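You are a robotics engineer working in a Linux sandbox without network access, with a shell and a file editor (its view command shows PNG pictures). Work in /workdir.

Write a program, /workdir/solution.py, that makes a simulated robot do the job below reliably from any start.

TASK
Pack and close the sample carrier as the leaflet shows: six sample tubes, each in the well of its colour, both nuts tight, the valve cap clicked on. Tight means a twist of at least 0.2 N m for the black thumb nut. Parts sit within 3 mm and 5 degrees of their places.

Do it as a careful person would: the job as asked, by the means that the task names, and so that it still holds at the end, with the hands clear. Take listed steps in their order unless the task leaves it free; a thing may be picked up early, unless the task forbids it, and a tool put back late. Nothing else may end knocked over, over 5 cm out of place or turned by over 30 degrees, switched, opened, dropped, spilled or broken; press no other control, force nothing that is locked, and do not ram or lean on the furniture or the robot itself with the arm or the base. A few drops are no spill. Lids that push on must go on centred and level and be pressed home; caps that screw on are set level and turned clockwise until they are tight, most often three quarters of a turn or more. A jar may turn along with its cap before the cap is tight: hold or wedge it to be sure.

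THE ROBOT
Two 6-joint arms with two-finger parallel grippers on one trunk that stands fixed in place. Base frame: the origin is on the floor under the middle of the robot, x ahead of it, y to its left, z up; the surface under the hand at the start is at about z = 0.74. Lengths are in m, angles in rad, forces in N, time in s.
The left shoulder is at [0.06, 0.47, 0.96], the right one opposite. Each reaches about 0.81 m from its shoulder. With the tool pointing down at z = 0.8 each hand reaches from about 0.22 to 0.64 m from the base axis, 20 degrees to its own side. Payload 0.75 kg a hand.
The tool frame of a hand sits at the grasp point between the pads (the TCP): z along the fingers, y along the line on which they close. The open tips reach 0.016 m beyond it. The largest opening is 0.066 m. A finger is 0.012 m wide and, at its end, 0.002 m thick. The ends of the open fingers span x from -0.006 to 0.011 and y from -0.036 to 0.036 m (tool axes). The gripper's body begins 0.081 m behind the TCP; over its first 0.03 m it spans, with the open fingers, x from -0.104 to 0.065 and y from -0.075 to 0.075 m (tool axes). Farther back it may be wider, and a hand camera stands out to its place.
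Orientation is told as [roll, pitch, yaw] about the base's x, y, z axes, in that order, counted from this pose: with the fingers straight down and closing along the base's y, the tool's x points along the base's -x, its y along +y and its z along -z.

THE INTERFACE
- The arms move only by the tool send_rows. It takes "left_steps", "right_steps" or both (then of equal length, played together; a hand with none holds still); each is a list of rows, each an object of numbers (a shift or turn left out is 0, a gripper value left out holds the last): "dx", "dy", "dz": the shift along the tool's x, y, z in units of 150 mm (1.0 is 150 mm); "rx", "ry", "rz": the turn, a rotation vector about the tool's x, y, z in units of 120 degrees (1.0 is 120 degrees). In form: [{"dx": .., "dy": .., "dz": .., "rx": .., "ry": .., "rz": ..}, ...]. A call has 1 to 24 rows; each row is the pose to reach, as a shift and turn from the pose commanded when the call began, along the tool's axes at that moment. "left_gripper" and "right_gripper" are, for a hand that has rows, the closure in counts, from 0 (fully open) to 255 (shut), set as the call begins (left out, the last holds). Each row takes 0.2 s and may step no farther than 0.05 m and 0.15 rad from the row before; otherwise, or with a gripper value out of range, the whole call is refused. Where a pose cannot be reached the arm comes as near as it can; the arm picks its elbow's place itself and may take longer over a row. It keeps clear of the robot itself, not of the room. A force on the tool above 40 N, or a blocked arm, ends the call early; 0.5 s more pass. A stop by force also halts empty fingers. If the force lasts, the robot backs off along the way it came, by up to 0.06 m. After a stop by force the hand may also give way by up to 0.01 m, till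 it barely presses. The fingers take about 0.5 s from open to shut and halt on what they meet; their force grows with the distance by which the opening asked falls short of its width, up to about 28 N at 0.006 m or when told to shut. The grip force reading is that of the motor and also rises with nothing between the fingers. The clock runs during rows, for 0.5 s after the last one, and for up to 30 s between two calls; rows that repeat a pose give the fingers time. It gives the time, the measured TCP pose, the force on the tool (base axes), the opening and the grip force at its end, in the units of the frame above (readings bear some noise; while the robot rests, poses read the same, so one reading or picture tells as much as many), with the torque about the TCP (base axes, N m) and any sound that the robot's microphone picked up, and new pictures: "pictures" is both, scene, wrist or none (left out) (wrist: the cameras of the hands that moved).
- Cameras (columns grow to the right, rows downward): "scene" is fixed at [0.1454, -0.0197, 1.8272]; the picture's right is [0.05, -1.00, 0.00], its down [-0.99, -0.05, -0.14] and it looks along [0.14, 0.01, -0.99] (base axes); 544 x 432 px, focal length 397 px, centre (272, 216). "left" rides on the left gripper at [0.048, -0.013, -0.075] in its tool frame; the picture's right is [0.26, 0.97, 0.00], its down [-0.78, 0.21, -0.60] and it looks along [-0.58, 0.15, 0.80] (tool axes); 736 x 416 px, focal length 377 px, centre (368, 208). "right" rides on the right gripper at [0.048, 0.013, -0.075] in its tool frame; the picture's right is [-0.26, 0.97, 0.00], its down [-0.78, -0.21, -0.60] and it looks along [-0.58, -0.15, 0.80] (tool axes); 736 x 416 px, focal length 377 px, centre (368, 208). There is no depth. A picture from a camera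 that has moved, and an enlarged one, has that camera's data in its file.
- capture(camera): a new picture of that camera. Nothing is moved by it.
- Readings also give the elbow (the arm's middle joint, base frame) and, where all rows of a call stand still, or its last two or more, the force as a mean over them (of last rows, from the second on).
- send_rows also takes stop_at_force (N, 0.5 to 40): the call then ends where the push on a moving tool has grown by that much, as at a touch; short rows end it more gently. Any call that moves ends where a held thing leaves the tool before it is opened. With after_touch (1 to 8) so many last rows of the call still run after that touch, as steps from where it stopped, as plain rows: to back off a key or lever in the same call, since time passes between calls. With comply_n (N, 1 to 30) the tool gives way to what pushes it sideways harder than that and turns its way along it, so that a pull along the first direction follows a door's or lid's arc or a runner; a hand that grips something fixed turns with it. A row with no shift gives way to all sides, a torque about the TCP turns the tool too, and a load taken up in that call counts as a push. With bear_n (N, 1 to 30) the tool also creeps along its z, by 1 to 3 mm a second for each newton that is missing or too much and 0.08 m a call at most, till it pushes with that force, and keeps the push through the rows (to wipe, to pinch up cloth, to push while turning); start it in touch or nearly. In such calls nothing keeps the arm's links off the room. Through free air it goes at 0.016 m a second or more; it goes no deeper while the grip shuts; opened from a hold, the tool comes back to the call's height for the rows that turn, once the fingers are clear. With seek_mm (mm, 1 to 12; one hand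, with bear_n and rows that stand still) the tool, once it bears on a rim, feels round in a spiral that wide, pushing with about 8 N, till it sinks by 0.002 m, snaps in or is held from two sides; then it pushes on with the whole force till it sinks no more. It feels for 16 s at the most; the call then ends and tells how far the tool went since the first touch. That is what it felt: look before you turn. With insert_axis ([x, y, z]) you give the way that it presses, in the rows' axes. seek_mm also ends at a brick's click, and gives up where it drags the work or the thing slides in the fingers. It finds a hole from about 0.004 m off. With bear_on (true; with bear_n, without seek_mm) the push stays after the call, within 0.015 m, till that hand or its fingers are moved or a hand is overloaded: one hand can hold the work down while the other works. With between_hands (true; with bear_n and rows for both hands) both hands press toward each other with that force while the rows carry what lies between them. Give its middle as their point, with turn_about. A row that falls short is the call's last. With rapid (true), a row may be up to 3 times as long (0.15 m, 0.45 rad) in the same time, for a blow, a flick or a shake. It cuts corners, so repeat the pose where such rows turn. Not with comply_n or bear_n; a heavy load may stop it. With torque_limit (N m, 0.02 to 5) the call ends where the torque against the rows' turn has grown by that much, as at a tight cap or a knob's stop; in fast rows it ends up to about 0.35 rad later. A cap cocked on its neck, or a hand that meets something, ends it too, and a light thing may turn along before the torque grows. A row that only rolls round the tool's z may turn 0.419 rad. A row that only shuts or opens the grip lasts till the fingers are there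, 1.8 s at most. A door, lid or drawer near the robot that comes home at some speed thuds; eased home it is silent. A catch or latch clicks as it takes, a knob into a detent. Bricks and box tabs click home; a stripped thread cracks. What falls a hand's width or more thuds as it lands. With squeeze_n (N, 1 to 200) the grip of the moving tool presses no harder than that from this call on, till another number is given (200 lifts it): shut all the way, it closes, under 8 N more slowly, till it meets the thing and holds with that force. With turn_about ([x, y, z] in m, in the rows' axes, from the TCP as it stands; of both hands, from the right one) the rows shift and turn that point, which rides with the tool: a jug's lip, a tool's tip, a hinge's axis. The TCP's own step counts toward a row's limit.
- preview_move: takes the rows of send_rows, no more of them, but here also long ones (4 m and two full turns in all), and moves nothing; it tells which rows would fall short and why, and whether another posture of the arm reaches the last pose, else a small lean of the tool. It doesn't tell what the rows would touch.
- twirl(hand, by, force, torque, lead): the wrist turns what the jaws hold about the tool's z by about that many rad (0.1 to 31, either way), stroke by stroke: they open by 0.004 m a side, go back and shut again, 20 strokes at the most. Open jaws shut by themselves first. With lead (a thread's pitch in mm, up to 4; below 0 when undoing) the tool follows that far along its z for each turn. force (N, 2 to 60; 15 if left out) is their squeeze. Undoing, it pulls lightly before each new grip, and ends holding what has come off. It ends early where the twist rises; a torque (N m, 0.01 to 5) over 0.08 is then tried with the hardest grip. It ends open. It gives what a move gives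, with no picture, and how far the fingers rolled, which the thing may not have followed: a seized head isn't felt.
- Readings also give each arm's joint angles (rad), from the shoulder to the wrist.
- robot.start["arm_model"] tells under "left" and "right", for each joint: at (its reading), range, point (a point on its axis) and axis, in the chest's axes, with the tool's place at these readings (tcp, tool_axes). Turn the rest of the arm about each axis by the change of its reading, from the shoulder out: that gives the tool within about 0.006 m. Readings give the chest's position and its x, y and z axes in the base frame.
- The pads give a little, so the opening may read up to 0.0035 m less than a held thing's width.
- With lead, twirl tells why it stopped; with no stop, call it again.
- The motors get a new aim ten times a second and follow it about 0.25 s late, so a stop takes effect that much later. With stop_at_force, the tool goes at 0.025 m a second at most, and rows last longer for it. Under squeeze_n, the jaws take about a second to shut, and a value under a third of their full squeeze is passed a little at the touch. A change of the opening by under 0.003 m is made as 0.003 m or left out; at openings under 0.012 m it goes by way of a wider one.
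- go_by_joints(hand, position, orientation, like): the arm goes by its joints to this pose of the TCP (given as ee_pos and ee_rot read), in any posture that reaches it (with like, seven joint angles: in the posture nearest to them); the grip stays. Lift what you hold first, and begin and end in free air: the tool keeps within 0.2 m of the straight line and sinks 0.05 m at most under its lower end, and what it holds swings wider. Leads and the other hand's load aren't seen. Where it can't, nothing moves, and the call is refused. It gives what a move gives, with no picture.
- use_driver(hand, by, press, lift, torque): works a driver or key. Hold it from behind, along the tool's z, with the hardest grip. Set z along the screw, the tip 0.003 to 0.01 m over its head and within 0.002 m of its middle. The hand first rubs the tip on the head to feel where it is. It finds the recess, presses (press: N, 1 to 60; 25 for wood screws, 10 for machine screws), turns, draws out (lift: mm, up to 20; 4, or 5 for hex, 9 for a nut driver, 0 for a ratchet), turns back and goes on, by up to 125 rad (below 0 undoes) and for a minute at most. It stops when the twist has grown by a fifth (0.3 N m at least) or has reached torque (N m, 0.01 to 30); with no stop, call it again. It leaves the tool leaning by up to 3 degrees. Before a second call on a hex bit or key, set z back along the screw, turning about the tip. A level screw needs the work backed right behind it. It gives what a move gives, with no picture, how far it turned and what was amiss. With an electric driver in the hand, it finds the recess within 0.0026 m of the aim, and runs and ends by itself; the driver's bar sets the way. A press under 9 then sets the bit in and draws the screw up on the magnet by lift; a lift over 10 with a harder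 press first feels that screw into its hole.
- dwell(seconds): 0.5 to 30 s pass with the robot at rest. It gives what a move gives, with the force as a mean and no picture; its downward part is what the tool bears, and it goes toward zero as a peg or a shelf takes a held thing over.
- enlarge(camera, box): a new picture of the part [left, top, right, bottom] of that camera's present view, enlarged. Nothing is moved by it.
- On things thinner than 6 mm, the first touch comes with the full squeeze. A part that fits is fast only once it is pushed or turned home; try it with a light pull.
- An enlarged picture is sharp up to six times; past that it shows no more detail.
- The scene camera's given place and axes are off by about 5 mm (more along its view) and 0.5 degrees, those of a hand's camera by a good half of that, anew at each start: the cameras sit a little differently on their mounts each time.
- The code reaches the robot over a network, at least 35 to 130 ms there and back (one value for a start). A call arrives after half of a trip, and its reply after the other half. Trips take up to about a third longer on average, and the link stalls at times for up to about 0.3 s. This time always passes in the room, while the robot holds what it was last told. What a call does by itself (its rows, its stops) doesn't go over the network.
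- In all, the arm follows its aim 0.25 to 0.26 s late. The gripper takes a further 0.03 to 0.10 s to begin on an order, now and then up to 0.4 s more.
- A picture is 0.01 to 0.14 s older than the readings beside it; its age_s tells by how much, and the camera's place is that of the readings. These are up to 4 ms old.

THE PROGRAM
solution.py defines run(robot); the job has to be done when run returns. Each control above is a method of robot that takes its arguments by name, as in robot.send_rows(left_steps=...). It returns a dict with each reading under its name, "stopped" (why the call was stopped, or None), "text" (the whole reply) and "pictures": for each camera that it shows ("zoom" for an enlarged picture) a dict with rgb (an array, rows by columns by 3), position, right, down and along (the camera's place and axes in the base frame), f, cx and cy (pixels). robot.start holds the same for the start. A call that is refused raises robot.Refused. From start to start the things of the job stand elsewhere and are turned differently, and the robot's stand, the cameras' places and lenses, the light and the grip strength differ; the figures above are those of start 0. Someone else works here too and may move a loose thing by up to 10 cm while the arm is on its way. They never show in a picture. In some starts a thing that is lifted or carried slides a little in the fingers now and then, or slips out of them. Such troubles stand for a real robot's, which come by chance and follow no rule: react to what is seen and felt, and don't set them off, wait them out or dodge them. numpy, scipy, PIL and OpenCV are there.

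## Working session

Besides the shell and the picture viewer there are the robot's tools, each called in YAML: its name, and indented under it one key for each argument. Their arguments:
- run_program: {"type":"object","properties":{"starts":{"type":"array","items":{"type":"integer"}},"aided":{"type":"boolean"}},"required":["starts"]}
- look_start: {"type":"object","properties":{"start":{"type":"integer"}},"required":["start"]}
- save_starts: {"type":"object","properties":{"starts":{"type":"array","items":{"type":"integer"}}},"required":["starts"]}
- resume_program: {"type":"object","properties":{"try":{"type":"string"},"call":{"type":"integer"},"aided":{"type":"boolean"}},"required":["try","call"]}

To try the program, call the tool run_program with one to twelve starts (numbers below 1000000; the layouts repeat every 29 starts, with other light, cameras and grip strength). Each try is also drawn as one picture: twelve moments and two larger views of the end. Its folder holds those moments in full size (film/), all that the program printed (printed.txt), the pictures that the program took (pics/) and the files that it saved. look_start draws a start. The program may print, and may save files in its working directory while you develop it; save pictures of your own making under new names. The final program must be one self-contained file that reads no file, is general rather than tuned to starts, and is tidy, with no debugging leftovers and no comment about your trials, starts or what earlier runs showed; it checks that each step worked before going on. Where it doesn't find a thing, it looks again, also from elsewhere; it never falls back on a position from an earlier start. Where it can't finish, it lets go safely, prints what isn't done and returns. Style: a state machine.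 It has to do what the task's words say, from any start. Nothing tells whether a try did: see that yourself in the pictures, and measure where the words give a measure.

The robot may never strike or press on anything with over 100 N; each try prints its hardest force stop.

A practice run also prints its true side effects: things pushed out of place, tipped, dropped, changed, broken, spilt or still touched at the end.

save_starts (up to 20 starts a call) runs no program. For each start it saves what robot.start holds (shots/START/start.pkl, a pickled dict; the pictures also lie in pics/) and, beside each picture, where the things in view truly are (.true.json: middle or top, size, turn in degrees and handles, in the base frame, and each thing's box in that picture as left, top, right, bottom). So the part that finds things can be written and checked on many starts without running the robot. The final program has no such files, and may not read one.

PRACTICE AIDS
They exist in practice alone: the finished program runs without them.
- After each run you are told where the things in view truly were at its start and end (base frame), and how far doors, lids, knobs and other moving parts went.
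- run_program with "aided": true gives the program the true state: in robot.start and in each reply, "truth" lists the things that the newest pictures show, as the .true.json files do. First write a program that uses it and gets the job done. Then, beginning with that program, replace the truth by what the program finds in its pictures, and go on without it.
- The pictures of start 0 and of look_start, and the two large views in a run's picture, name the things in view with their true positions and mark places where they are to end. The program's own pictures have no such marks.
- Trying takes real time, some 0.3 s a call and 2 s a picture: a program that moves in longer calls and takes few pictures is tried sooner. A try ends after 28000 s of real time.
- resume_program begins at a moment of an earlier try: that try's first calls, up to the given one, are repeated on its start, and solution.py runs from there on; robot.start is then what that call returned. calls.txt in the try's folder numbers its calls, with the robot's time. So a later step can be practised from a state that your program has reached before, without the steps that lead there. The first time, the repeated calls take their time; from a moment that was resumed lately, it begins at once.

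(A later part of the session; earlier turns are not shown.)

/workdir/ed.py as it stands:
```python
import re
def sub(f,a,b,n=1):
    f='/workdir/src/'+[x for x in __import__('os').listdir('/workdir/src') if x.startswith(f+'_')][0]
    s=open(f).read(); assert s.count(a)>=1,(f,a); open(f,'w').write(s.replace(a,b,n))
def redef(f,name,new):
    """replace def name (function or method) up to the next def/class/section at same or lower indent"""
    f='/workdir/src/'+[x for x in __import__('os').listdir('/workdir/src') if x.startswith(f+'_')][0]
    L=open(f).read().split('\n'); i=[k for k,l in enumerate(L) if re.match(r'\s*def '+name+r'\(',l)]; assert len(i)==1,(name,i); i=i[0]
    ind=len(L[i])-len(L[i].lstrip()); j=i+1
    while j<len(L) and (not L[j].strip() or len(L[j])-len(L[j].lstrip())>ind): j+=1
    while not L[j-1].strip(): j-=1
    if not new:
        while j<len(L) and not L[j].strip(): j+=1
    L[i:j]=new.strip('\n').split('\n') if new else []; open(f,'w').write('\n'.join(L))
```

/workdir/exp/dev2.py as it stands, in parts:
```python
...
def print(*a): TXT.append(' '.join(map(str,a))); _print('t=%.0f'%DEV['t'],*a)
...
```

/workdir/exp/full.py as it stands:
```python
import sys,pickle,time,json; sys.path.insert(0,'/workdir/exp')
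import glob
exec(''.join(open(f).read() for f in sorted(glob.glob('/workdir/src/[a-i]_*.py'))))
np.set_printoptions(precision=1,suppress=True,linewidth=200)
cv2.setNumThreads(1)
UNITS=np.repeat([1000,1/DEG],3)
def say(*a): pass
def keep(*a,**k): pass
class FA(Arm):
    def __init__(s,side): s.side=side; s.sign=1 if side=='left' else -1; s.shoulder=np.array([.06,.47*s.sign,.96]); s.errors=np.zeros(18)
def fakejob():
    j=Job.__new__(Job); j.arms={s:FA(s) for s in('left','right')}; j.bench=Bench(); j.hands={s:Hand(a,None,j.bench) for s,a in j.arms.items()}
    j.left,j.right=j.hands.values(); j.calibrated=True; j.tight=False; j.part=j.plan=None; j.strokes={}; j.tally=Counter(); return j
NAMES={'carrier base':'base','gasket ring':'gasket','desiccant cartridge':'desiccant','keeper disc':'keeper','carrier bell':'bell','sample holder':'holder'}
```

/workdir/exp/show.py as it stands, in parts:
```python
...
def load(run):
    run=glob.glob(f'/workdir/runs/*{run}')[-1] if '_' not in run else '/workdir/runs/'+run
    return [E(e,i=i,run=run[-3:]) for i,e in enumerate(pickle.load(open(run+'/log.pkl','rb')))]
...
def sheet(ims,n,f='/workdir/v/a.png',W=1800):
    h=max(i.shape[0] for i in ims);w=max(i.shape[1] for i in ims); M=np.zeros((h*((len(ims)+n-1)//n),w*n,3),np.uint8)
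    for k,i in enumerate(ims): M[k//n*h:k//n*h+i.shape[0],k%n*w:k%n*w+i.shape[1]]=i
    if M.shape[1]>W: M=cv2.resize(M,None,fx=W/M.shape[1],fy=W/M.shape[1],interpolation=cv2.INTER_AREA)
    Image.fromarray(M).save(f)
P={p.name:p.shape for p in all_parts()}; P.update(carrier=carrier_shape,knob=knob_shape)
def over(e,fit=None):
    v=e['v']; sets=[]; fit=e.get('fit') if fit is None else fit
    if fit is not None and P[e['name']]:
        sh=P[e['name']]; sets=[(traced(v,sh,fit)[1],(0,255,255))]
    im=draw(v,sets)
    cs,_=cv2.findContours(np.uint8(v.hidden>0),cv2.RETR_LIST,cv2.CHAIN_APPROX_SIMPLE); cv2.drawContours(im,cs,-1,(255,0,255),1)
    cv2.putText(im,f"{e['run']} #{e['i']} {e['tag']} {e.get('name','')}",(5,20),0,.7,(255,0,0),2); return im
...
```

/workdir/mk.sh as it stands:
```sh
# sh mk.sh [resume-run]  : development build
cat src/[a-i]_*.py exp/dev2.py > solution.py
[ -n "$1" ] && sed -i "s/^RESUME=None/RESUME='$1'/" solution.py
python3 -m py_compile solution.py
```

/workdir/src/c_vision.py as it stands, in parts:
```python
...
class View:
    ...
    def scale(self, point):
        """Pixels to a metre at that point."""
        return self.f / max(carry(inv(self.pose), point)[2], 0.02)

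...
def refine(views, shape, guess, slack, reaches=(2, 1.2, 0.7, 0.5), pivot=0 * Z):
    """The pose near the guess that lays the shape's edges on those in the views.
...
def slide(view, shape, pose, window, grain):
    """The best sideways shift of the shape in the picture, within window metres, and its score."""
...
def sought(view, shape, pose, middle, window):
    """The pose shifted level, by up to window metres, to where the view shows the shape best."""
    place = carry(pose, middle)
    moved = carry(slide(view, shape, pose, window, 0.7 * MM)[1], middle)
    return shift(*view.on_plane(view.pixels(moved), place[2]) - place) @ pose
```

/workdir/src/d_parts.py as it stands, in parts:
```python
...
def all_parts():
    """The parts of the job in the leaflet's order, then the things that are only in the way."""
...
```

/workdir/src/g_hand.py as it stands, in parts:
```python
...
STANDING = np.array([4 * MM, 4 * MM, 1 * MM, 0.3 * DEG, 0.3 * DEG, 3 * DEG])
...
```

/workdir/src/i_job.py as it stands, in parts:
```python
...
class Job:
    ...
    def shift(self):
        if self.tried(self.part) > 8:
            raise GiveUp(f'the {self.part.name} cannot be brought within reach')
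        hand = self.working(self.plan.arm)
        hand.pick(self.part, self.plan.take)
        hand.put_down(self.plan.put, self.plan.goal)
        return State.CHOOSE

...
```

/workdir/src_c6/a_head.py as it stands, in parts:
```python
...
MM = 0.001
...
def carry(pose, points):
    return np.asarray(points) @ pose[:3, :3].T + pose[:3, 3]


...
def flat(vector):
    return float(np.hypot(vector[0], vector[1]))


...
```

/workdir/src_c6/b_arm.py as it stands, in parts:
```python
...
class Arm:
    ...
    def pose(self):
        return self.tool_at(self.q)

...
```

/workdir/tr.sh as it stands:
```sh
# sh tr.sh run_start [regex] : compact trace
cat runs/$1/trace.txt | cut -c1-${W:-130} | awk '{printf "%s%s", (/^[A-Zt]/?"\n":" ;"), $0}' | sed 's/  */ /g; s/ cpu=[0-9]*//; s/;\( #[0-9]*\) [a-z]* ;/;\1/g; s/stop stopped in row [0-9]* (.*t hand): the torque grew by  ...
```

View /workdir/runs/032_start218/film/10_2196s.png

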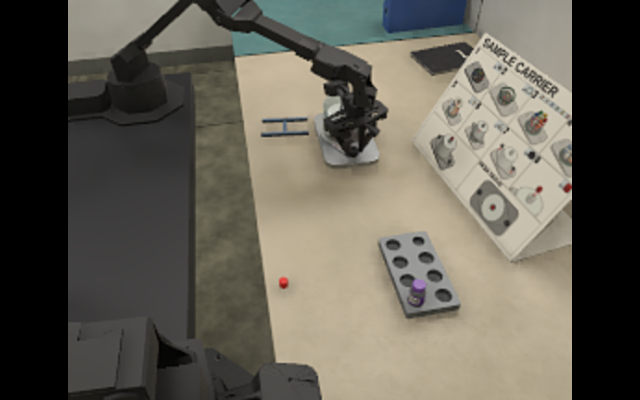

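```bash
cd /workdir/exp; python3 show.py 209 "tag=='locate' and name=='red tube'" 2 6; cd ..; W=200 sh tr.sh 032_start209 'red|Setback|SURVEY' | tail -22; cat src/e_eyes.py
```

```text
6
SURVEY t=109 call=58 ; survey {'red tube': 0.74, 'green tube': 0.72, 'desiccant': 0.58} gasket:231,375 red:192,-174 yellow:271,-193 green:185,-31 blue:515,-108 white:572,-235 orange:522,-43 desiccant:198,170 keeper:284,-7
SHIFT red tube t=413 call=256 ; #103 locate [ 3.7 -8.1 -0.4] 0.34 112 ; #104 locate [-1.4 0.7 0. ] 0.02 59
Setback in SHIFT: the red tube is not where it was seen
RECOVER red tube t=431 call=265
SURVEY red tube t=441 call=271 ; survey {'red tube': 0.64, 'desiccant': 0.56} red:192,-174 yellow:271,-193 desiccant:196,170 keeper:284,-75 bell:438,484 firstnut:404,289 secondnut:491,264 valvecap:202,96 base:402,98 holder:429,-114 ; survey {'red tube': 0.66, 'desiccant': 0.57} red:192,-174 yellow:271,-193 desiccant:192,173 keeper:284,-75 bell:438,484 firstnut:404,288 secondnut:491,264 valvecap:202,96 base:402,98 holder:429,-114 ; survey {'red tube': 0.69, 'desiccant': 0.66} red:192,-174 yellow:271,-193 desiccant:192,173 keeper:284,-75 bell:438,484 firstnut:404,289 secondnut:491,264 valvecap:202,96 base:402,98 holder:429,-114
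CHOOSE red tube t=563 call=379 ; plan (False, 'right', 10, np.float64(2.0))
SHIFT red tube t=563 call=379 ; #157 locate [ 3. -8.3 -0.5] 0.35 110 ; #158 locate [-0.1 -1.8 0. ] 0.02 62
Setback in SHIFT: the red tube is not where it was seen
RECOVER red tube t=578 call=386
SURVEY red tube t=586 call=391 ; survey {'red tube': 0.54, 'desiccant': 0.58} red:192,-174 yellow:271,-192 desiccant:196,169 keeper:284,-74 bell:438,484 firstnut:491,264 secondnut:405,289 valvecap:201,96 base:402,98 holder:429,-114 ; survey {'red tube': 0.56, 'desiccant': 0.59} red:192,-173 yellow:271,-192 desiccant:192,173 keeper:284,-75 bell:438,484 firstnut:491,264 secondnut:405,289 valvecap:202,96 base:402,98 holder:429,-114 ; survey {'red tube': 0.59} red:192,-174 yellow:271,-192 desiccant:191,169 keeper:284,-75 bell:438,484 firstnut:404,289 secondnut:491,264 valvecap:202,96 base:402,98 holder:429,-114 purple:403,-180 ga
CHOOSE red tube t=708 call=499 ; plan (False, 'right', 10, np.float64(2.0))
SHIFT red tube t=708 call=499 ; #211 locate [ 2.8 -8.5 -0.4] 0.31 110 ; #212 locate [-1.8 -0.6 0. ] 0.02 57
Setback in SHIFT: the red tube is not where it was seen
Not done: the red tube is not packed, the yellow tube is not packed, the desiccant is not packed, the keeper is not packed, the bell is not packed, the first nut is not packed, the second nut is not p

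# ---------------------------------------------------------------- the hand cameras and their calibration

class Eyes:
    """Takes pictures, and learns from sights of the wells where the cameras and hands truly are."""

    def __init__(self, link, arms):
        self.link, self.arms = link, arms
        self.frames = {side: View(link.reply['pictures'][side]) for side in arms}
        self.gains = {side: np.clip(190 / np.percentile(frame.rgb[..., 1], 80), 1, 2) for side, frame in self.frames.items()}
        self.sights = []

    def look(self, arm, points=None):
        """A picture of that hand's camera, enlarged so that it just holds the points."""
        frame = self.frames[arm.side]
        corner, size = np.zeros(2), frame.size
        if points is not None:
            pixels = frame.pixels(carry(frame.pose @ inv(arm.camera(arm.q)), points))
            low, high = np.clip(pixels.min(0), 0, frame.size), np.clip(pixels.max(0), 0, frame.size)
            size = frame.size * np.clip(((high - low) / frame.size).max(), 1 / 6, 1)
            corner = np.clip((low + high - size) / 2, 0, frame.size - size)
        box = np.round(np.r_[corner, corner + size]).astype(int).tolist()
        picture = self.link.call('enlarge', camera=arm.side, box=box)['pictures']['zoom']
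        view = View(picture, arm.camera(arm.q), self.gains[arm.side])
        view.hide(PLATFORM_CORNERS)
        for other in self.arms.values():
            blocks = carry(other.pose, hand_blocks(other.gap))
            for block in blocks[4:] if other is arm else [*blocks, *other.link_blocks()]:
                view.hide(block)
        return view

    def sight(self, arm, base, window):
        """Looks at the wells, which may be that far from where they are thought; gives the view and their pose."""
        view = self.look(arm, around(carry(base, Z * BLOCK_TOP), 0.06 + window))
        nearer, yaws = ((-0.04, 0, 0.04), (-7, -3.5, 0, 3.5, 7)) if window > 0.02 else ((0,), (0,))
        guesses = [shift(*(view.eye - base[:3, 3]) * share) @ base @ turn(Z * yaw * DEG) for share in nearer for yaw in yaws]
        guess = max((slide(view, well_rings, guess, window + 0.005, MM) for guess in guesses), key=by_score)[1]
        fit = refine([view], well_rings, guess, [0.02] * 3 + [0.1] * 3, (2, 1.2, 0.8, 0.6, 0.4, 0.4))
        keep('sight', view, name='base', fit=fit.pose, sup=fit.support, count=fit.count, cam=arm.side)  # dev
        if fit.support < 0.7 or fit.count < 250:
            return view, None
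        spread = 0.5 * np.linalg.inv(fit.information) + np.diag(np.repeat([0.15 * MM, 0.06 * DEG], 3) ** 2)
        self.sights.append((arm, arm.q, inv(fit.pose) @ view.pose, np.linalg.cholesky(np.linalg.inv(spread)).T))
        return view, fit.pose

    def calibrate(self, base):
        """Fits the errors of both arms to all sights; gives the base's pose and how badly each sight agrees."""
        sizes = np.r_[ERROR_SIZES, ERROR_SIZES, 0.05, 0.05, 0.2]

        def unpack(scaled):
            values = scaled * sizes
            return dict(left=values[:18], right=values[18:36]), base @ upright([*values[36:38], 0], values[38])

        def misses(scaled):
            errors, placed = unpack(scaled)
            return np.array([whiten @ untwist(camera_from_base @ inv(arm.camera(q, errors[arm.side])) @ placed)
                             for arm, q, camera_from_base, whiten in self.sights])

        scaled = np.r_[self.arms['left'].errors, self.arms['right'].errors, 0, 0, 0] / sizes
        for lenience in (1e6, 1e6, 25, 9):
            miss = misses(scaled)
            slopes = np.array([(misses(scaled + nudge) - miss).ravel() * 1e3 for nudge in 1e-3 * np.eye(len(sizes))])
            trusted = slopes * np.repeat(1 / (1 + np.square(miss).mean(1) / lenience), 6)
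            scaled -= np.linalg.solve(trusted @ slopes.T + np.eye(len(sizes)), trusted @ miss.ravel() + scaled)
        errors, placed = unpack(scaled)
        for side, arm in self.arms.items():
            aimed = arm.joints(arm.goal)
            arm.errors = errors[side]
            arm.goal = arm.tool_at(aimed)
        return placed, np.sqrt(np.square(misses(scaled)).mean(1))


def gaze(arm, target, heading, lean, height, row=-0.3):
    """The tool pose at that height from which the hand's camera sees the target above the fingertips."""
    pose = shift(z=height) @ pointing(heading, lean)
    camera = pose @ arm.lens()
    ray = camera[:3, :3] @ [0.08 * arm.sign, row, 1]
    return shift(*target - camera[:3, 3] - ray * (target[2] - camera[2, 3]) / ray[2]) @ pose


def viewpoints(arm, target, count):
    """Tool poses, as unlike as can be, from which the hand's camera sees the target between the fingers."""
    chance, lens = np.random.default_rng(0), arm.lens()
    ray = lens[:3, :3] @ unit(np.array([0.02, -0.22, 1.0]))
    found = []
    for _ in range(3000):
        pose = pointing(arm.heading_to(target), chance.uniform(-0.3, 0.8)) @ turn(X * chance.uniform(-0.4, 0.4))
        pose = pose @ turn(Z * chance.uniform(-2.6, 2.6))
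        pose[:3, 3] = target - carry(pose, lens[:3, 3] + ray * chance.uniform(0.2, 0.34))
        clear = pose[2, 3] > 0.905 and pose[0, 3] < target[0] + 0.06
        if clear and (pose[:3, :3] @ ray)[2] < -0.6 and arm.margin(pose) > 0.1:
            found.append(pose)
        if len(found) == 150:
            break
    if not found:
        raise GiveUp(f'the {arm.side} hand cannot look at the base')
    joints = np.array([arm.joints(pose) for pose in found]) * [3, 2, 2, 2, 2, 1]
    chosen = [int(abs(joints[:, 5]).argmin())]
    while len(chosen) < min(count, len(found)):
        chosen.append(int(np.linalg.norm(joints[:, None] - joints[chosen], axis=2).min(1).argmax()))
    return [found[i] for i in sorted(chosen, key=lambda i: joints[i, 5])]


def survey_poses(arm, aside, height):
    """A row of tool poses from which the hand's camera sees its half of the table."""
    poses = []
    for ahead in np.linspace(0.22, 0.64, 8):
        target = np.array([ahead, 0.07 + 0.26 * arm.sign + aside, TABLE])
        tries = [gaze(arm, target, -15 * DEG * arm.sign, ahead - 0.58 + more, height) for more in np.arange(12) * 4 * DEG]
        poses += [pose for pose in tries if arm.margin(pose) > 0.08][:1]
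    return poses
```

View /workdir/v/a.png

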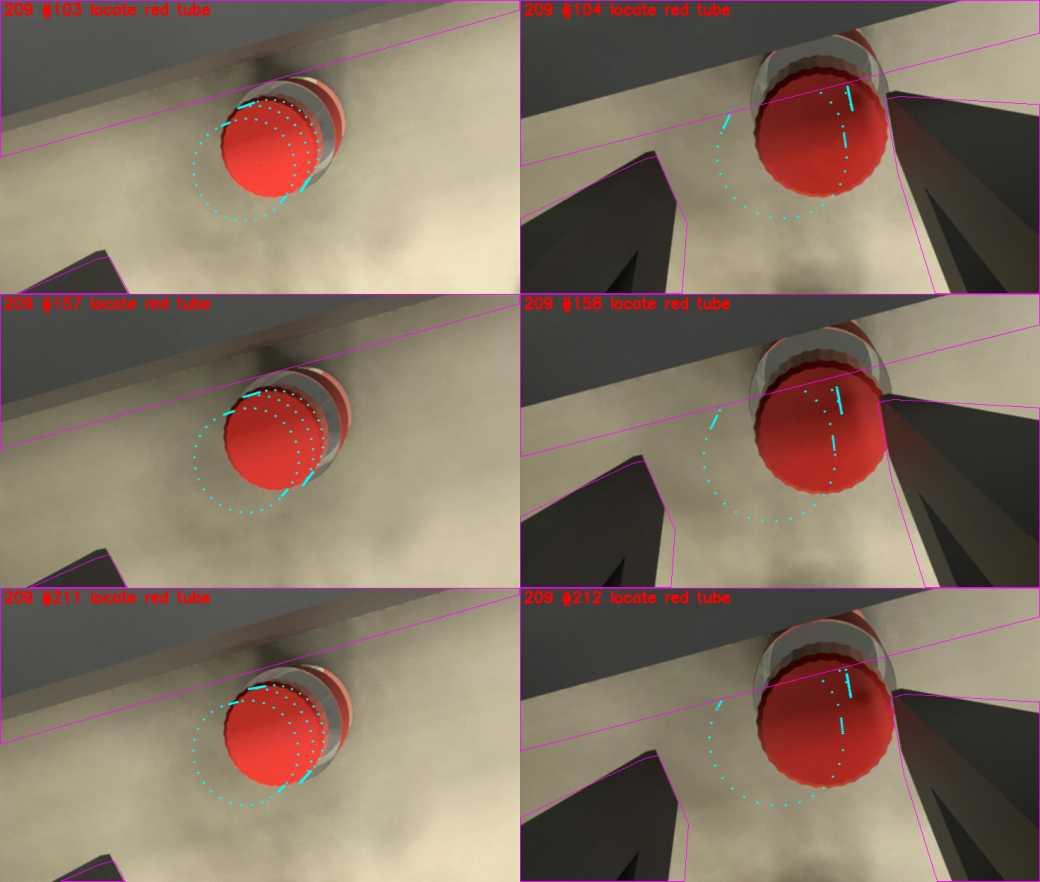

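```bash
cd /workdir; cat src/c_vision.py; cat exp/show.py; sed -n 1,140p src/d_parts.py
```

```text
# ---------------------------------------------------------------- pictures and outlines

def camera_pose(picture):
    pose = shift(*picture['position'])
    pose[:3, :3] = Rotation.from_matrix(np.c_[picture['right'], picture['down'], picture['along']]).as_matrix()
    return pose


class View:
    """A picture with the pose of its camera."""

    def __init__(self, picture, pose=None, gain=1.0):
        self.gain, self.rgb = gain, np.float32(gain) * picture['rgb']
        self.size = np.array(self.rgb.shape[1::-1])
        self.f = picture['f']
        self.centre = np.array([picture['cx'], picture['cy']]) - 0.5
        self.pose = camera_pose(picture) if pose is None else pose
        self.hidden = np.zeros(self.rgb.shape[:2], np.float32)
        self.cues = {}
        self.tints = None

    @property
    def eye(self):
        return self.pose[:3, 3]

    def pixels(self, points):
        local = carry(inv(self.pose), points)
        return self.centre + self.f * local[..., :2] / np.maximum(local[..., 2:], 1e-3)

    def on_plane(self, pixels, height):
        pixels = np.asarray(pixels, float)
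        rays = np.insert((pixels - self.centre) / self.f, 2, 1, -1) @ self.pose[:3, :3].T
        return self.eye + rays * (height - self.eye[2]) / rays[..., 2:]

    def scale(self, point):
        """Pixels to a metre at that point."""
        return self.f / max(carry(inv(self.pose), point)[2], 0.02)

    def shows(self, pixels):
        inside = ((pixels > 3) & (pixels < self.size - 4)).all(-1)
        return inside & (sample(self.hidden, pixels) == 0)

    def hide(self, points):
        """Marks what lies behind the convex hull of the points."""
        local = carry(inv(self.pose), points)
        front, back = local[local[:, 2] > 0.004], local[local[:, 2] <= 0.004]
        cuts = front[:, None] + (back - front[:, None]) * ((front[:, None, 2:] - 0.004) / (front[:, None, 2:] - back[:, 2:]))
        local = np.r_[front, cuts.reshape(-1, 3)]
        if len(local):
            hull = cv2.convexHull(np.int32(self.centre + self.f * local[:, :2] / local[:, 2:]))
            cv2.fillConvexPoly(self.hidden, hull, 1.0)
            cv2.polylines(self.hidden, [hull], True, 1.0, 5)

    def cue(self, name):
        """The picture as one number a pixel, high where the named quality is."""
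        if name not in self.cues:
            self.cues[name] = cv2.GaussianBlur(cue_of(self.rgb, name), (0, 0), 0.7)
        return self.cues[name]


def sample(image, pixels):
    pixels = np.asarray(pixels, np.float32)
    if not pixels.size:
        return np.zeros(pixels.shape[:-1] + image.shape[2:], np.float32)
    grid = pixels.reshape(-1, pixels.shape[-2] if pixels.ndim > 2 else 1, 2)
    values = cv2.remap(image, grid, None, cv2.INTER_LINEAR, borderMode=cv2.BORDER_REPLICATE)
    return values.reshape(pixels.shape[:-1] + image.shape[2:])


MIXES = dict(red=(1, -1, 0), orange=(0.8, 0, -1), yellow=(0.3, 0.5, -1), green=(-1.2, 1.2, 0), blue=(-1, 0, 1),
             white=(-0.3, 0, 1.3), dark=(-0.3, -0.4, -0.3))


def cue_of(rgb, name):
    if name == 'any':
        return rgb
    return rgb.max(-1) if name == 'bright' else rgb @ np.float32(MIXES[name])


@dataclass
class Edges:
    """Points on a thing's outline, with the way it runs there, its outer side and what marks the inner one."""
    points: np.ndarray
    along: np.ndarray
    outward: np.ndarray
    cues: np.ndarray

    def __getitem__(self, keep):
        return Edges(self.points[keep], self.along[keep], self.outward[keep], self.cues[keep])


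def joined(parts):
    return Edges(*(np.concatenate([getattr(part, name) for part in parts])
                   for name in ('points', 'along', 'outward', 'cues')))


def circle(centre, radius, cue, side=1):
    count = int(np.clip(radius / (0.4 * MM), 16, 90))
    rays = spokes(np.arange(count) * 2 * np.pi / count)
    return Edges(centre + radius * rays, np.cross(Z, rays), side * rays, np.full(count, cue, object))


def band(eye, radius, low, high, cue, closed='', at=0 * Z):
    """The outline of a cylinder's wall, and of its 'top' and 'bottom' where these look the same."""
    eye, parts = eye - at, []
    for end, height, way in (('top', high, 1), ('bottom', low, -1)):
        rim = circle(at + Z * height, radius, cue)
        facing = rim.outward @ eye > radius
        if end in closed and way * (eye[2] - height) > 0:
            parts.append(rim[~facing])
        else:
            rim.outward[:] = way * Z
            parts.append(rim[facing])
    if flat(eye) > 1.3 * radius:
        count = int(np.clip((high - low) / (1.2 * MM), 3, 24))
        rays = np.repeat(spokes(np.arctan2(eye[1], eye[0]) + np.arccos(radius / flat(eye)) * np.array([1, -1])), count, 0)
        heights = np.tile(np.linspace(low, high, count + 2)[1:-1], 2)
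        parts.append(Edges(at + radius * rays + heights[:, None] * Z, Z + 0 * rays, rays, np.full(2 * count, cue, object)))
    return joined(parts)


def rounded(discs, height, cue):
    """The outline of a belt round discs (x, y, radius), which are listed anticlockwise."""
    discs, parts = np.array(discs), []
    runs = np.roll(discs, -1, 0) - discs
    normals = np.arctan2(runs[:, 1], runs[:, 0]) - np.arccos(-runs[:, 2] / np.hypot(runs[:, 0], runs[:, 1]))
    for disc, run, before, after in zip(discs, runs, np.roll(normals, 1), normals):
        arc = (after - before) % (2 * np.pi)
        bend, straight = int(arc * disc[2] / (2.5 * MM)), int(flat(run) / (4 * MM))
        rays = spokes(np.r_[before + arc * np.arange(bend) / bend, [after] * straight])
        moved = disc + np.r_[[0] * bend, np.arange(straight) / straight][:, None] * run
        points = np.c_[moved[:, :2], [height] * len(rays)] + moved[:, 2:] * rays
        parts.append(Edges(points, np.cross(Z, rays), rays, np.full(len(rays), cue, object)))
    return joined(parts)


def crosses(points, eye, posts):
    """Whether the line from each point to the eye goes through one of the posts (x, y, radius, low, high)."""
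    rays, blocked = eye - points, np.zeros(len(points), bool)
    rise = np.where(abs(rays[:, 2]) < 1e-9, 1e-9, rays[:, 2])
    for x, y, radius, low, high in posts:
        ends = np.sort([(low - points[:, 2]) / rise, (high - points[:, 2]) / rise], 0)
        first, last = np.maximum(ends[0], 0), np.minimum(ends[1], 1)
        apart = points[:, :2] - [x, y]
        nearest = np.clip(-(apart * rays[:, :2]).sum(1) / (np.square(rays[:, :2]).sum(1) + 1e-12), first, last)
        blocked |= (first < last) & (np.linalg.norm(apart + nearest[:, None] * rays[:, :2], axis=1) < radius)
    return blocked


def in_sight(eye, parts, posts):
    edges = joined(parts)
    return edges[~crosses(edges.points, eye, posts)]


def traced(view, shape, pose):
    """The shape's edges that the view can show, with their pixels and outward normals."""
    edges = shape(carry(inv(pose), view.eye))
    pixels = view.pixels(carry(pose, edges.points))
    along = unit(view.pixels(carry(pose, edges.points + 1e-4 * edges.along)) - pixels)
    normals = along[:, ::-1] * [1, -1]
    outward = view.pixels(carry(pose, edges.points + 1e-4 * edges.outward)) - pixels
    normals *= np.where((normals * outward).sum(1) < 0, -1, 1)[:, None]
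    keep = view.shows(pixels)
    return edges[keep], pixels[keep], normals[keep]


def steps_across(view, cues, pixels, normals, width=1.0):
    """How much each edge's cue falls from its inner to its outer side at the pixels (edges x trials x 2)."""
    falls = np.zeros(pixels.shape[:2], np.float32)
    for name in set(cues):
        mine = cues == name
        image, across = view.cue(name), width * normals[mine, None]
        fall = sample(image, pixels[mine] - across) - sample(image, pixels[mine] + across)
        falls[mine] = fall if fall.ndim == 2 else np.linalg.norm(fall, axis=-1) / 1.7
    return falls


def match(view, shape, pose, reach):
    """Seeks each edge of the shape across its run, within reach metres."""
    edges, pixels, normals = traced(view, shape, pose)
    span = max(reach * view.scale(pose[:3, 3]), 2.0)
    offsets = np.linspace(-span, span, 2 * int(span * 1.5) + 1)
    trials = pixels[:, None] + normals[:, None] * offsets[:, None]
    falls = steps_across(view, edges.cues, trials, normals) * view.shows(trials)
    inner = falls[:, 1:-1]
    peaks = np.where((inner >= falls[:, :-2]) & (inner >= falls[:, 2:]), np.maximum(inner, 0), 0)
    best = (np.sqrt(peaks) * np.exp(-0.7 * (offsets[1:-1] / span) ** 2)).argmax(1) + 1
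    rows = np.arange(len(best))
    before, top, after = falls[rows, best - 1], falls[rows, best], falls[rows, best + 1]
    found = offsets[best] + (offsets[1] - offsets[0]) * np.clip((before - after) / (2 * (before - 2 * top + after) - 1e-6), -1, 1)
    weights = np.clip((peaks[rows, best - 1] - 5) / 15, 0, 1)
    return edges.points, pixels + normals * found[:, None], normals, weights, span


@dataclass
class Fit:
    pose: np.ndarray
    information: np.ndarray
    support: float
    count: int

    def refutes(self, support):
        """Whether enough of the shape should have shown, and less than that share of it did."""
        return self.count > 15 and self.support < support


def by_support(fit):
    return fit.support


def refine(views, shape, guess, slack, reaches=(2, 1.2, 0.7, 0.5), pivot=0 * Z):
    """The pose near the guess that lays the shape's edges on those in the views.

    slack: how far the guess may be off along and about the shape's own axes at the pivot; reaches are in mm.
    """
    at_pivot = np.eye(6)
    at_pivot[:3, 3:] = np.cross(np.eye(3), pivot).T
    pose, prior = guess, at_pivot.T @ np.diag(1 / np.square(slack)) @ at_pivot
    for reach in reaches:
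        matches = [(view, *match(view, shape, pose, reach * MM)) for view in views]
        for _ in range(3):
            information, pull = np.zeros((6, 6)), -prior @ untwist(inv(guess) @ pose)
            agreeing = total = 0
            for view, points, targets, normals, weights, span in matches:
                seen = inv(view.pose) @ pose
                local = carry(seen, points)
                slope = local[:, :2] / local[:, 2:]
                miss = ((targets - view.centre - view.f * slope) * normals).sum(1)
                push = np.c_[normals, -(normals * slope).sum(1)] * view.f / local[:, 2:] @ seen[:3, :3]
                lever = np.c_[push, np.cross(points, push)]
                trust = weights / (1 + (miss / max(0.5, span / 4)) ** 2)
                information += lever.T @ (lever * trust[:, None])
                pull += lever.T @ (trust * miss)
                agreeing += (weights * (abs(miss) < max(1.0, 0.25 * MM * view.scale(pose[:3, 3])))).sum()
                total += len(points)
            pose = pose @ twist(np.linalg.solve(information + prior, pull))
    return Fit(pose, information, agreeing / max(total, 1), total)


def likeliest(fits):
    """The first fit, unless another is clearly better."""
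    best = max(fits, key=by_support)
    return best if best.support > fits[0].support + 0.07 else fits[0]


def slide(view, shape, pose, window, grain):
    """The best sideways shift of the shape in the picture, within window metres, and its score."""
    edges, pixels, normals = traced(view, shape, pose)
    if len(pixels) < 10:
        return 0.0, pose
    scale = view.scale(pose[:3, 3])
    stride = max(grain * scale, 1.0)
    ticks = np.arange(-int(window * scale / stride), int(window * scale / stride) + 1) * stride
    shifts = np.stack(np.meshgrid(ticks, ticks), -1).reshape(-1, 2)
    few = slice(None, None, len(pixels) // 150 + 1)
    falls = steps_across(view, edges.cues[few], pixels[few, None] + shifts, normals[few], stride)
    scores = np.clip(falls, -10, 40).mean(0)
    before = unit(carry(inv(view.pose), pose[:3, 3]))
    after = unit(before / before[2] + np.append(shifts[scores.argmax()], 0) / view.f)
    return float(scores.max()), view.pose @ turn(np.cross(before, after)) @ inv(view.pose) @ pose


def sought(view, shape, pose, middle, window):
    """The pose shifted level, by up to window metres, to where the view shows the shape best."""
    place = carry(pose, middle)
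    moved = carry(slide(view, shape, pose, window, 0.7 * MM)[1], middle)
    return shift(*view.on_plane(view.pixels(moved), place[2]) - place) @ pose
# usage: show.py run[,run] filter [cols] [max]; filter is a python expr on e,i,tag,name
from full import *
from PIL import Image
class E(dict):
    def __missing__(e,k):
        if k!='v': raise KeyError(k)
        rgb=cv2.imdecode(e['jpg'],1); rgb=rgb[...,::-1] if e.get('bgr') else rgb; v=View(dict(rgb=rgb,f=e['f'],cx=e['c'][0],cy=e['c'][1]),e['pose'].copy())
        v.hidden=np.unpackbits(e['hidden'])[:v.hidden.size].reshape(v.hidden.shape).astype(np.float32); e['v']=v; return v
def load(run):
    run=glob.glob(f'/workdir/runs/*{run}')[-1] if '_' not in run else '/workdir/runs/'+run
    return [E(e,i=i,run=run[-3:]) for i,e in enumerate(pickle.load(open(run+'/log.pkl','rb')))]
def draw(v,sets):
    im=np.clip(v.rgb,0,255).astype(np.uint8).copy()
    for uv,c in sets:
        for u in uv:
            if np.isfinite(u).all() and abs(u).max()<5000: cv2.circle(im,(int(round(u[0]*16)),int(round(u[1]*16))),18,c,-1,cv2.LINE_AA,4)
    return im
def sheet(ims,n,f='/workdir/v/a.png',W=1800):
    h=max(i.shape[0] for i in ims);w=max(i.shape[1] for i in ims); M=np.zeros((h*((len(ims)+n-1)//n),w*n,3),np.uint8)
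    for k,i in enumerate(ims): M[k//n*h:k//n*h+i.shape[0],k%n*w:k%n*w+i.shape[1]]=i
    if M.shape[1]>W: M=cv2.resize(M,None,fx=W/M.shape[1],fy=W/M.shape[1],interpolation=cv2.INTER_AREA)
    Image.fromarray(M).save(f)
P={p.name:p.shape for p in all_parts()}; P.update(carrier=carrier_shape,knob=knob_shape)
def over(e,fit=None):
    v=e['v']; sets=[]; fit=e.get('fit') if fit is None else fit
    if fit is not None and P[e['name']]:
        sh=P[e['name']]; sets=[(traced(v,sh,fit)[1],(0,255,255))]
    im=draw(v,sets)
    cs,_=cv2.findContours(np.uint8(v.hidden>0),cv2.RETR_LIST,cv2.CHAIN_APPROX_SIMPLE); cv2.drawContours(im,cs,-1,(255,0,255),1)
    cv2.putText(im,f"{e['run']} #{e['i']} {e['tag']} {e.get('name','')}",(5,20),0,.7,(255,0,0),2); return im
if __name__=='__main__':
    ims=[]
    for run in sys.argv[1].split(','):
        L=load(run)
        for i,e in enumerate(L):
            tag=e['tag']; name=e.get('name',''); n=len(L); r=e['run']
            if 'jpg' in e and len(ims)<40 and eval(sys.argv[2]): ims.append(over(e))
    print(len(ims)); c=int(sys.argv[3]) if len(sys.argv)>3 else 3; sheet(ims[:int(sys.argv[4]) if len(sys.argv)>4 else 12],c,W=min(1800,520*c))

# ---------------------------------------------------------------- the parts (origins under their middles)

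PLATE_TOP, BLOCK_TOP, WELL_FLOOR, STUD_TOP = 0.015, 0.033, 0.017, 0.038
WELLS = 0.035 * spokes((30 + 60 * np.arange(6)) * DEG)
STUDS = np.array([[0.095, 0, 0], [-0.095, 0, 0]])
COLOURS = ('red', 'yellow', 'green', 'blue', 'white', 'orange')


def post(radius, low, high, at=0 * Z):
    return at[0], at[1], radius, low, high


def cores(posts):
    """The posts a little shrunk, so that they do not hide their own edges."""
    return [(x, y, radius - 0.5 * MM, low + 0.4 * MM, high - 0.6 * MM) for x, y, radius, low, high in posts]


def slab(length, width, height, radius):
    """Posts that fill a rounded box."""
    xs, ys = (np.linspace(radius - size / 2, size / 2 - radius, int(size / radius)) for size in (length, width))
    return [(x, y, radius, 0, height) for x in xs for y in ys]


def corners(length, width, radius):
    return [(x * (length / 2 - radius), y * (width / 2 - radius), radius) for x, y in ((1, 1), (-1, 1), (-1, -1), (1, -1))]


def well_rings(eye):
    return joined([circle(well + Z * 0.0334, radius, 'bright', side) for well in WELLS
                   for radius, side in ((0.0170, 1), (0.0151, -1))])


PLATE, RACK = corners(0.228, 0.136, 0.03), corners(0.18, 0.1, 0.008)
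BASE_POSTS = [post(0.052, 0, BLOCK_TOP)] + [post(0.003, 0, STUD_TOP, stud) for stud in STUDS]


def plate_shape(eye):
    return rounded(PLATE, PLATE_TOP, 'any')


def base_shape(eye):
    studs = [band(eye, 0.0029, PLATE_TOP, 0.0374, 'any', 'top', stud) for stud in STUDS]
    return in_sight(eye, [well_rings(eye), plate_shape(eye), *studs,
                          band(eye, 0.0519, PLATE_TOP, BLOCK_TOP, 'dark', 'top')], cores(BASE_POSTS))


GASKET_WALL = 0.0562
GASKET_POSTS = [post(0.005, 0, 0.006, GASKET_WALL * ray) for ray in spokes(np.arange(48) * 7.5 * DEG)]


def gasket_shape(eye):
    """Both outlines of a ring whose section is a rounded box."""
    rays = np.tile(spokes(np.arange(90) * 4 * DEG), (2, 1))
    core, along = GASKET_WALL * rays + Z * 0.003, np.cross(Z, rays)
    outward = unit(np.cross(along, eye - core)) * np.repeat([[1], [-1]], 90, 0)
    corner = 1.55 * rays * np.tanh(20 * (outward * rays).sum(1, keepdims=True)) + 0.8 * Z * np.tanh(20 * outward[:, 2:])
    return Edges(core + (2.17 * outward + corner) * MM, along, outward, np.full(180, 'green', object))


def gasket_round_block(pose):
    """The gasket's shape near that pose on the base, less what the block hides."""
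    def shape(eye):
        edges = gasket_shape(eye)
        return edges[~crosses(carry(pose, edges.points), carry(pose, eye), cores(BASE_POSTS[:1]))]
    return shape


TUBE_POSTS = [post(0.0137, 0, 0.043), post(0.0114, 0.043, 0.062)]


def tube_shape(cue):
    def shape(eye):
        return in_sight(eye, [band(eye, 0.01135, 0.0508, 0.0615, cue, 'top'), band(eye, 0.0137, 0.0173, 0.0413, cue)],
                        cores([post(0.0137, 0, 0.0413), post(0.01135, 0.0508, 0.062)]))
    return shape


def desiccant_shape(eye):
    beads = band(eye, 0.0107, 0.0103, 0.0741, 'any')
    return in_sight(eye, [band(eye, 0.0109, 0.001, 0.0103, 'any'), beads[beads.along[:, 2] > 0.5],
                          band(eye, 0.0109, 0.0741, 0.083, 'any'), circle(Z * 0.084, 0.01005, 'any')],
                    cores([post(0.0107, 0, 0.084), post(0.0109, 0.0741, 0.083)]))


KEEPER_POSTS = [post(0.047, 0, 0.003), post(0.016, 0.003, 0.019)]


def keeper_shape(eye):
    return in_sight(eye, [circle(Z * 0.003, 0.0471, 'any'), circle(Z * 0.019, 0.0158, 'any'),
                          circle(Z * 0.019, 0.0114, 'dark')], cores(KEEPER_POSTS[1:]))


FLANGE_TOP, BELL_SEAT = 0.008, 0.021
FLANGE = [(0.095, 0, 0.0139), (0, 0, 0.064), (-0.095, 0, 0.0139), (0, 0, 0.064)]
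KNOB_POSTS = [post(0.013, 0.086, 0.111), post(0.005, 0.111, 0.121)]
BELL_POSTS = [post(0.057, 0, 0.086), *KNOB_POSTS] + [post(0.064 - 0.05 * share, 0, FLANGE_TOP, stud * share)
                                                     for stud in STUDS for share in (0, 0.4, 0.7, 1)]


def flange_shape(eye):
    outline = rounded(FLANGE, FLANGE_TOP, 'any')
    holes = [circle(stud + Z * FLANGE_TOP, 0.0033, 'dark') for stud in STUDS]
    return in_sight(eye, [outline, *holes, circle(Z * FLANGE_TOP, 0.053, 'bright', -1)], cores(KNOB_POSTS))


def bell_shape(eye):
    return joined([flange_shape(eye), in_sight(eye, [
        circle(Z * 0.0864, 0.057, 'any'), band(eye, 0.0128, 0.0864, 0.1105, 'any', 'top'),
        band(eye, 0.0049, 0.111, 0.1205, 'any', 'top')], cores(KNOB_POSTS))])


def knob_shape(eye):
    return in_sight(eye, [band(eye, 0.0128, 0.0864, 0.1095, 'any'), circle(Z * 0.111, 0.0117, 'any'),
                          band(eye, 0.0049, 0.111, 0.120, 'any'), circle(Z * 0.121, 0.004, 'any')], cores(KNOB_POSTS))


def carrier_shape(eye):
    """The base's plate with the bell's flange on it."""
    flange = flange_shape(eye - Z * BELL_SEAT)
    flange.points += Z * BELL_SEAT
    return in_sight(eye, [plate_shape(eye), flange], [post(0.057, 0.03, 0.107)])


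def stud_shape(eye):
    return joined([band(eye, 0.0029, 0.0, 0.0084, 'any', 'top'), circle(Z * 0.009, 0.0023, 'any')])


def nut_shape(eye):
    return joined([band(eye, 0.0129, 0.0054, 0.0137, 'dark', 'top'), circle(Z * 0.014, 0.0033, 'dark')])


def cap_shape(eye):
    return band(eye, 0.00847, 0.0, 0.0143, 'red', 'top bottom')


def holder_shape(eye):
    return rounded(RACK, 0.018, 'any')
```

```bash
cd /workdir/exp; cat > l1.py <<'E'
from show import *
L=load('209'); ims=[]
for i in (103,157):
    e=L[i]; v=e['v']; sh=P['red tube']; g=e['guess']
    print(g[:3,3]*1000, v.eye*1000, v.scale(g[:3,3]))
    ims.append(over(e,g))
    for w in (0.012,0.02):
        s,p=slide(v,sh,g,w,.7*MM); q=sought(v,sh,g,Z*.031,w); f=refine([v],sh,q,STANDING); print(w,s,(q-g)[:3,3]*1000,f.support,f.count)
    v.hidden[:]=0
    s,p=slide(v,sh,g,.012,.7*MM); q=sought(v,sh,g,Z*.031,.012); f=refine([v],sh,q,STANDING); print('unmasked',s,(q-g)[:3,3]*1000,(f.pose-g)[:3,3]*1000,f.support,f.count)
    ims.append(over(e,f.pose))
    best=max((refine([v],sh,shift(x*MM,y*MM)@g,STANDING) for x in range(-12,13,3) for y in range(-12,13,3)),key=by_support); print('grid',(best.pose-g)[:3,3]*1000,best.support)
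    ims.append(over(e,best.pose))
sheet(ims,3)
E
python3 l1.py
```

```text
[ 192.3 -174.3  740. ] [ 179.7 -141.5  968. ] 4540.083820042658
0.012 25.10658836364746 [ 3.4 -8.1  0. ] 0.32142857 112
0.02 25.10658836364746 [ 3.4 -8.1  0. ] 0.32142857 112
unmasked 25.10658836364746 [ 3.4 -8.1  0. ] [ 3.7 -8.2 -0.3] 0.32142857 112
grid [ 0.3 -0.  -0.3] 0.59275657
[ 192.4 -174.3  739.9] [ 180.3 -141.4  968.6] 4648.034243263175
0.012 24.54374122619629 [ 2.9 -7.9  0. ] 0.35383525 110
0.02 24.54374122619629 [ 2.9 -7.9  0. ] 0.35383525 110
unmasked 24.54374122619629 [ 2.9 -7.9  0. ] [ 2.9 -8.2 -0.6] 0.35383525 110
grid [-0.3  0.  -0.3] 0.5076558
```

View /workdir/v/a.png

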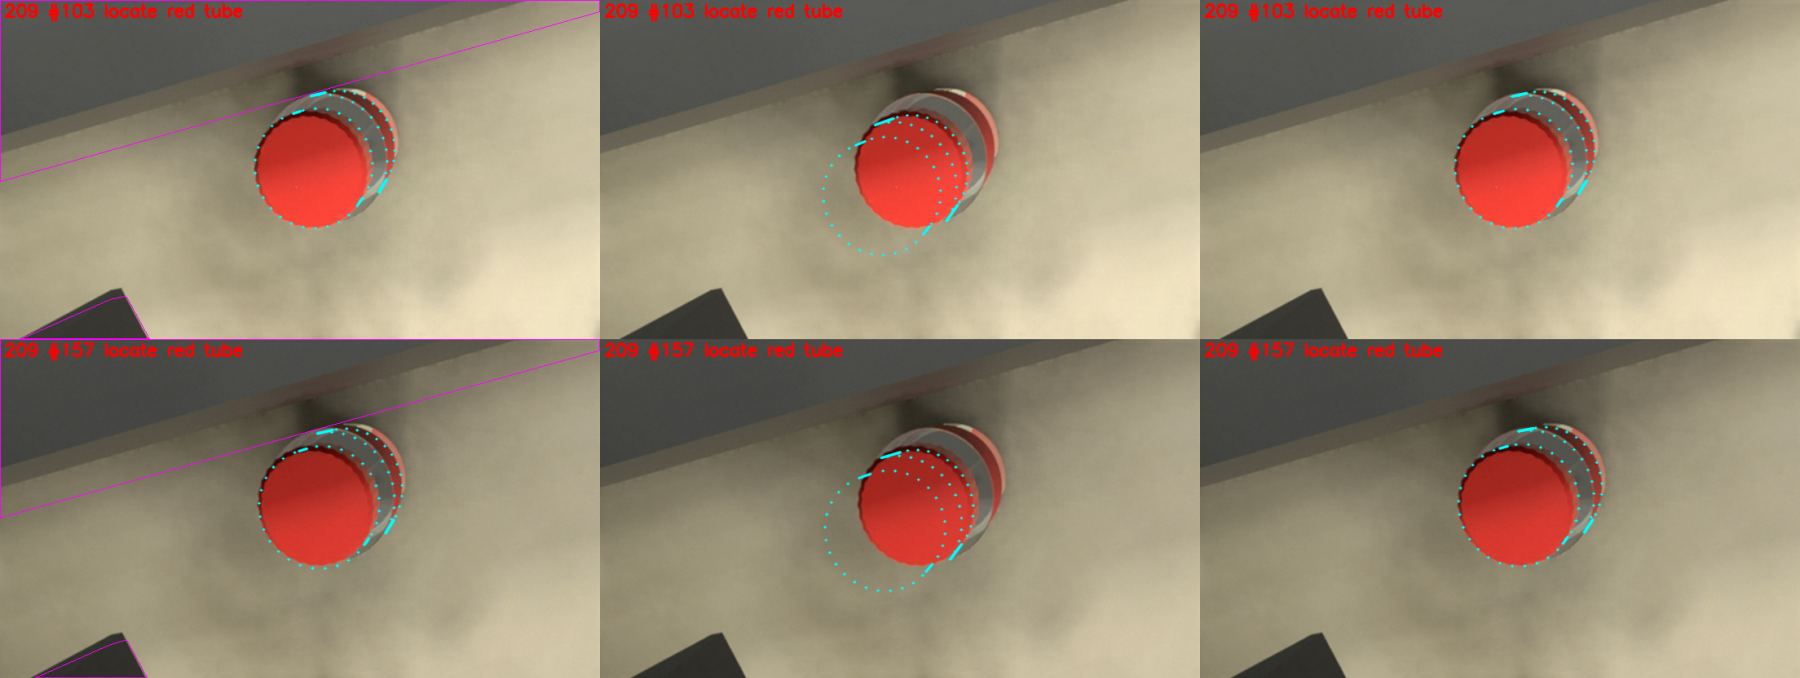

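```bash
cd /workdir; cp -r src src_c7; cat > /tmp/e1.py <<'E'
import sys; sys.path.insert(0,'/workdir')
from ed import *
sub('c',"""    few = slice(None, None, len(pixels) // 150 + 1)
""","""    few = np.sort(np.unique(np.round(pixels / (2 * stride)), axis=0, return_index=True)[1])
    few = few[::len(few) // 150 + 1]
""")
open('/workdir/src/c_vision.py','a').write('''

def found_near(view, shape, pose, middle, window, slack):
    """The shape's fit where the view shows it best within window metres of the pose."""
    return max((refine([view], shape, start, slack) for start in (sought(view, shape, pose, middle, window), pose)), key=by_support)
''')
E
python3 /tmp/e1.py; sh mk.sh; cd exp; cat full.py | head -30; cat > l2.py <<'E'
from show import *
import os
ims=[]; n=0; sup=[]
for d in sorted(glob.glob('/workdir/runs/03[012]_*')):
    if not os.path.exists(d+'/log.pkl'): continue
    L=load(os.path.basename(d)); prev=None
    for e in L:
        if e['tag']!='locate': continue
        v=e['v']; g=e['guess']; part={p.name:p for p in all_parts()}[e['name']]
        w=.003 if prev==e['i']-1 else .012; prev=e['i']
        sl=(STANDING.reshape(2,3)@abs(g[:3,:3])).ravel()
        f=found_near(v,part.shape,g,Z*part.height/2,w,sl); o=refine([v],part.shape,e['fit'],sl,(.5,))
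        n+=1; d_=flat(carry(f.pose,Z*part.height/2)-carry(e['fit'],Z*part.height/2))*1000; sup.append(f.support)
        if d_>.8 or f.support<.4: print(e['run'],e['i'],e['name'],w,'moved %.1f old %.2f new %.2f n=%d'%(d_,o.support,f.support,f.count)); ims+=[over(e),over(e,f.pose)] if d_>.8 else []
        del e['v']
print(n,np.percentile(sup,[0,1,5,50])*100)
sheet(ims[:24],4)
E
python3 l2.py
```

```text
import sys,pickle,time,json; sys.path.insert(0,'/workdir/exp')
import glob
exec(''.join(open(f).read() for f in sorted(glob.glob('/workdir/src/[a-i]_*.py'))))
np.set_printoptions(precision=1,suppress=True,linewidth=200)
cv2.setNumThreads(1)
UNITS=np.repeat([1000,1/DEG],3)
def say(*a): pass
def keep(*a,**k): pass
class FA(Arm):
    def __init__(s,side): s.side=side; s.sign=1 if side=='left' else -1; s.shoulder=np.array([.06,.47*s.sign,.96]); s.errors=np.zeros(18)
def fakejob():
    j=Job.__new__(Job); j.arms={s:FA(s) for s in('left','right')}; j.bench=Bench(); j.hands={s:Hand(a,None,j.bench) for s,a in j.arms.items()}
    j.left,j.right=j.hands.values(); j.calibrated=True; j.tight=False; j.part=j.plan=None; j.strokes={}; j.tally=Counter(); return j
NAMES={'carrier base':'base','gasket ring':'gasket','desiccant cartridge':'desiccant','keeper disc':'keeper','carrier bell':'bell','sample holder':'holder'}
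145 167 desiccant 0.012 moved 0.8 old 0.65 new 0.70 n=149
145 168 desiccant 0.003 moved 1.0 old 0.59 new 0.71 n=136
145 213 second nut 0.003 moved 0.0 old 0.00 new 0.00 n=60
147 121 desiccant 0.012 moved 0.9 old 0.62 new 0.66 n=153
147 122 desiccant 0.003 moved 1.0 old 0.79 new 0.77 n=108
153 139 desiccant 0.012 moved 0.8 old 0.64 new 0.68 n=149
153 140 desiccant 0.003 moved 0.9 old 0.65 new 0.72 n=149
174 127 desiccant 0.003 moved 0.9 old 0.78 new 0.78 n=89
174 131 desiccant 0.012 moved 1.0 old 0.61 new 0.71 n=149
174 132 desiccant 0.003 moved 0.9 old 0.59 new 0.67 n=149
175 132 desiccant 0.012 moved 0.9 old 0.64 new 0.72 n=149
179 81 yellow tube 0.012 moved 12.4 old 0.00 new 0.00 n=116
179 139 green tube 0.012 moved 7.5 old 0.00 new 0.00 n=114
179 197 blue tube 0.012 moved 0.0 old 0.07 new 0.07 n=114
179 255 red tube 0.012 moved 2.4 old 0.02 new 0.03 n=114
180 89 red tube 0.012 moved 0.0 old 0.20 new 0.20 n=114
180 110 red tube 0.012 moved 0.0 old 0.20 new 0.20 n=114
180 163 red tube 0.012 moved 0.0 old 0.19 new 0.19 n=114
180 216 red tube 0.012 moved 0.0 old 0.19 new 0.20 n=116
181 130 desiccant 0.012 moved 1.0 old 0.55 new 0.64 n=149
181 131 desiccant 0.003 moved 0.9 old 0.45 new 0.56 n=149
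183 125 desiccant 0.012 moved 1.6 old 0.36 new 0.67 n=153
183 126 desiccant 0.003 moved 1.7 old 0.62 new 0.78 n=83
186 131 desiccant 0.012 moved 0.9 old 0.66 new 0.72 n=149
186 132 desiccant 0.003 moved 1.0 old 0.60 new 0.69 n=132
186 203 valve cap 0.003 moved 1.5 old 0.00 new 0.00 n=43
193 133 desiccant 0.012 moved 1.0 old 0.61 new 0.64 n=149
193 134 desiccant 0.003 moved 0.9 old 0.52 new 0.63 n=143
194 96 blue tube 0.012 moved 7.1 old 0.00 new 0.00 n=114
194 154 white tube 0.012 moved 5.9 old 0.03 new 0.06 n=114
194 207 white tube 0.012 moved 0.0 old 0.14 new 0.14 n=116
194 265 yellow tube 0.012 moved 0.0 old 0.00 new 0.00 n=114
194 318 white tube 0.012 moved 4.6 old 0.23 new 0.16 n=114
194 425 white tube 0.012 moved 5.2 old 0.20 new 0.19 n=116
200 141 desiccant 0.012 moved 0.9 old 0.59 new 0.66 n=149
200 142 desiccant 0.003 moved 1.1 old 0.78 new 0.80 n=112
209 103 red tube 0.012 moved 8.9 old 0.35 new 0.59 n=108
209 104 red tube 0.003 moved 2.3 old 0.02 new 0.02 n=63
209 157 red tube 0.012 moved 9.0 old 0.34 new 0.53 n=110
209 158 red tube 0.003 moved 6.8 old 0.02 new 0.14 n=42
209 211 red tube 0.012 moved 8.7 old 0.30 new 0.55 n=108
209 212 red tube 0.003 moved 2.2 old 0.02 new 0.02 n=62
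814 [ 0.   2.9 63.7 84.2]
```

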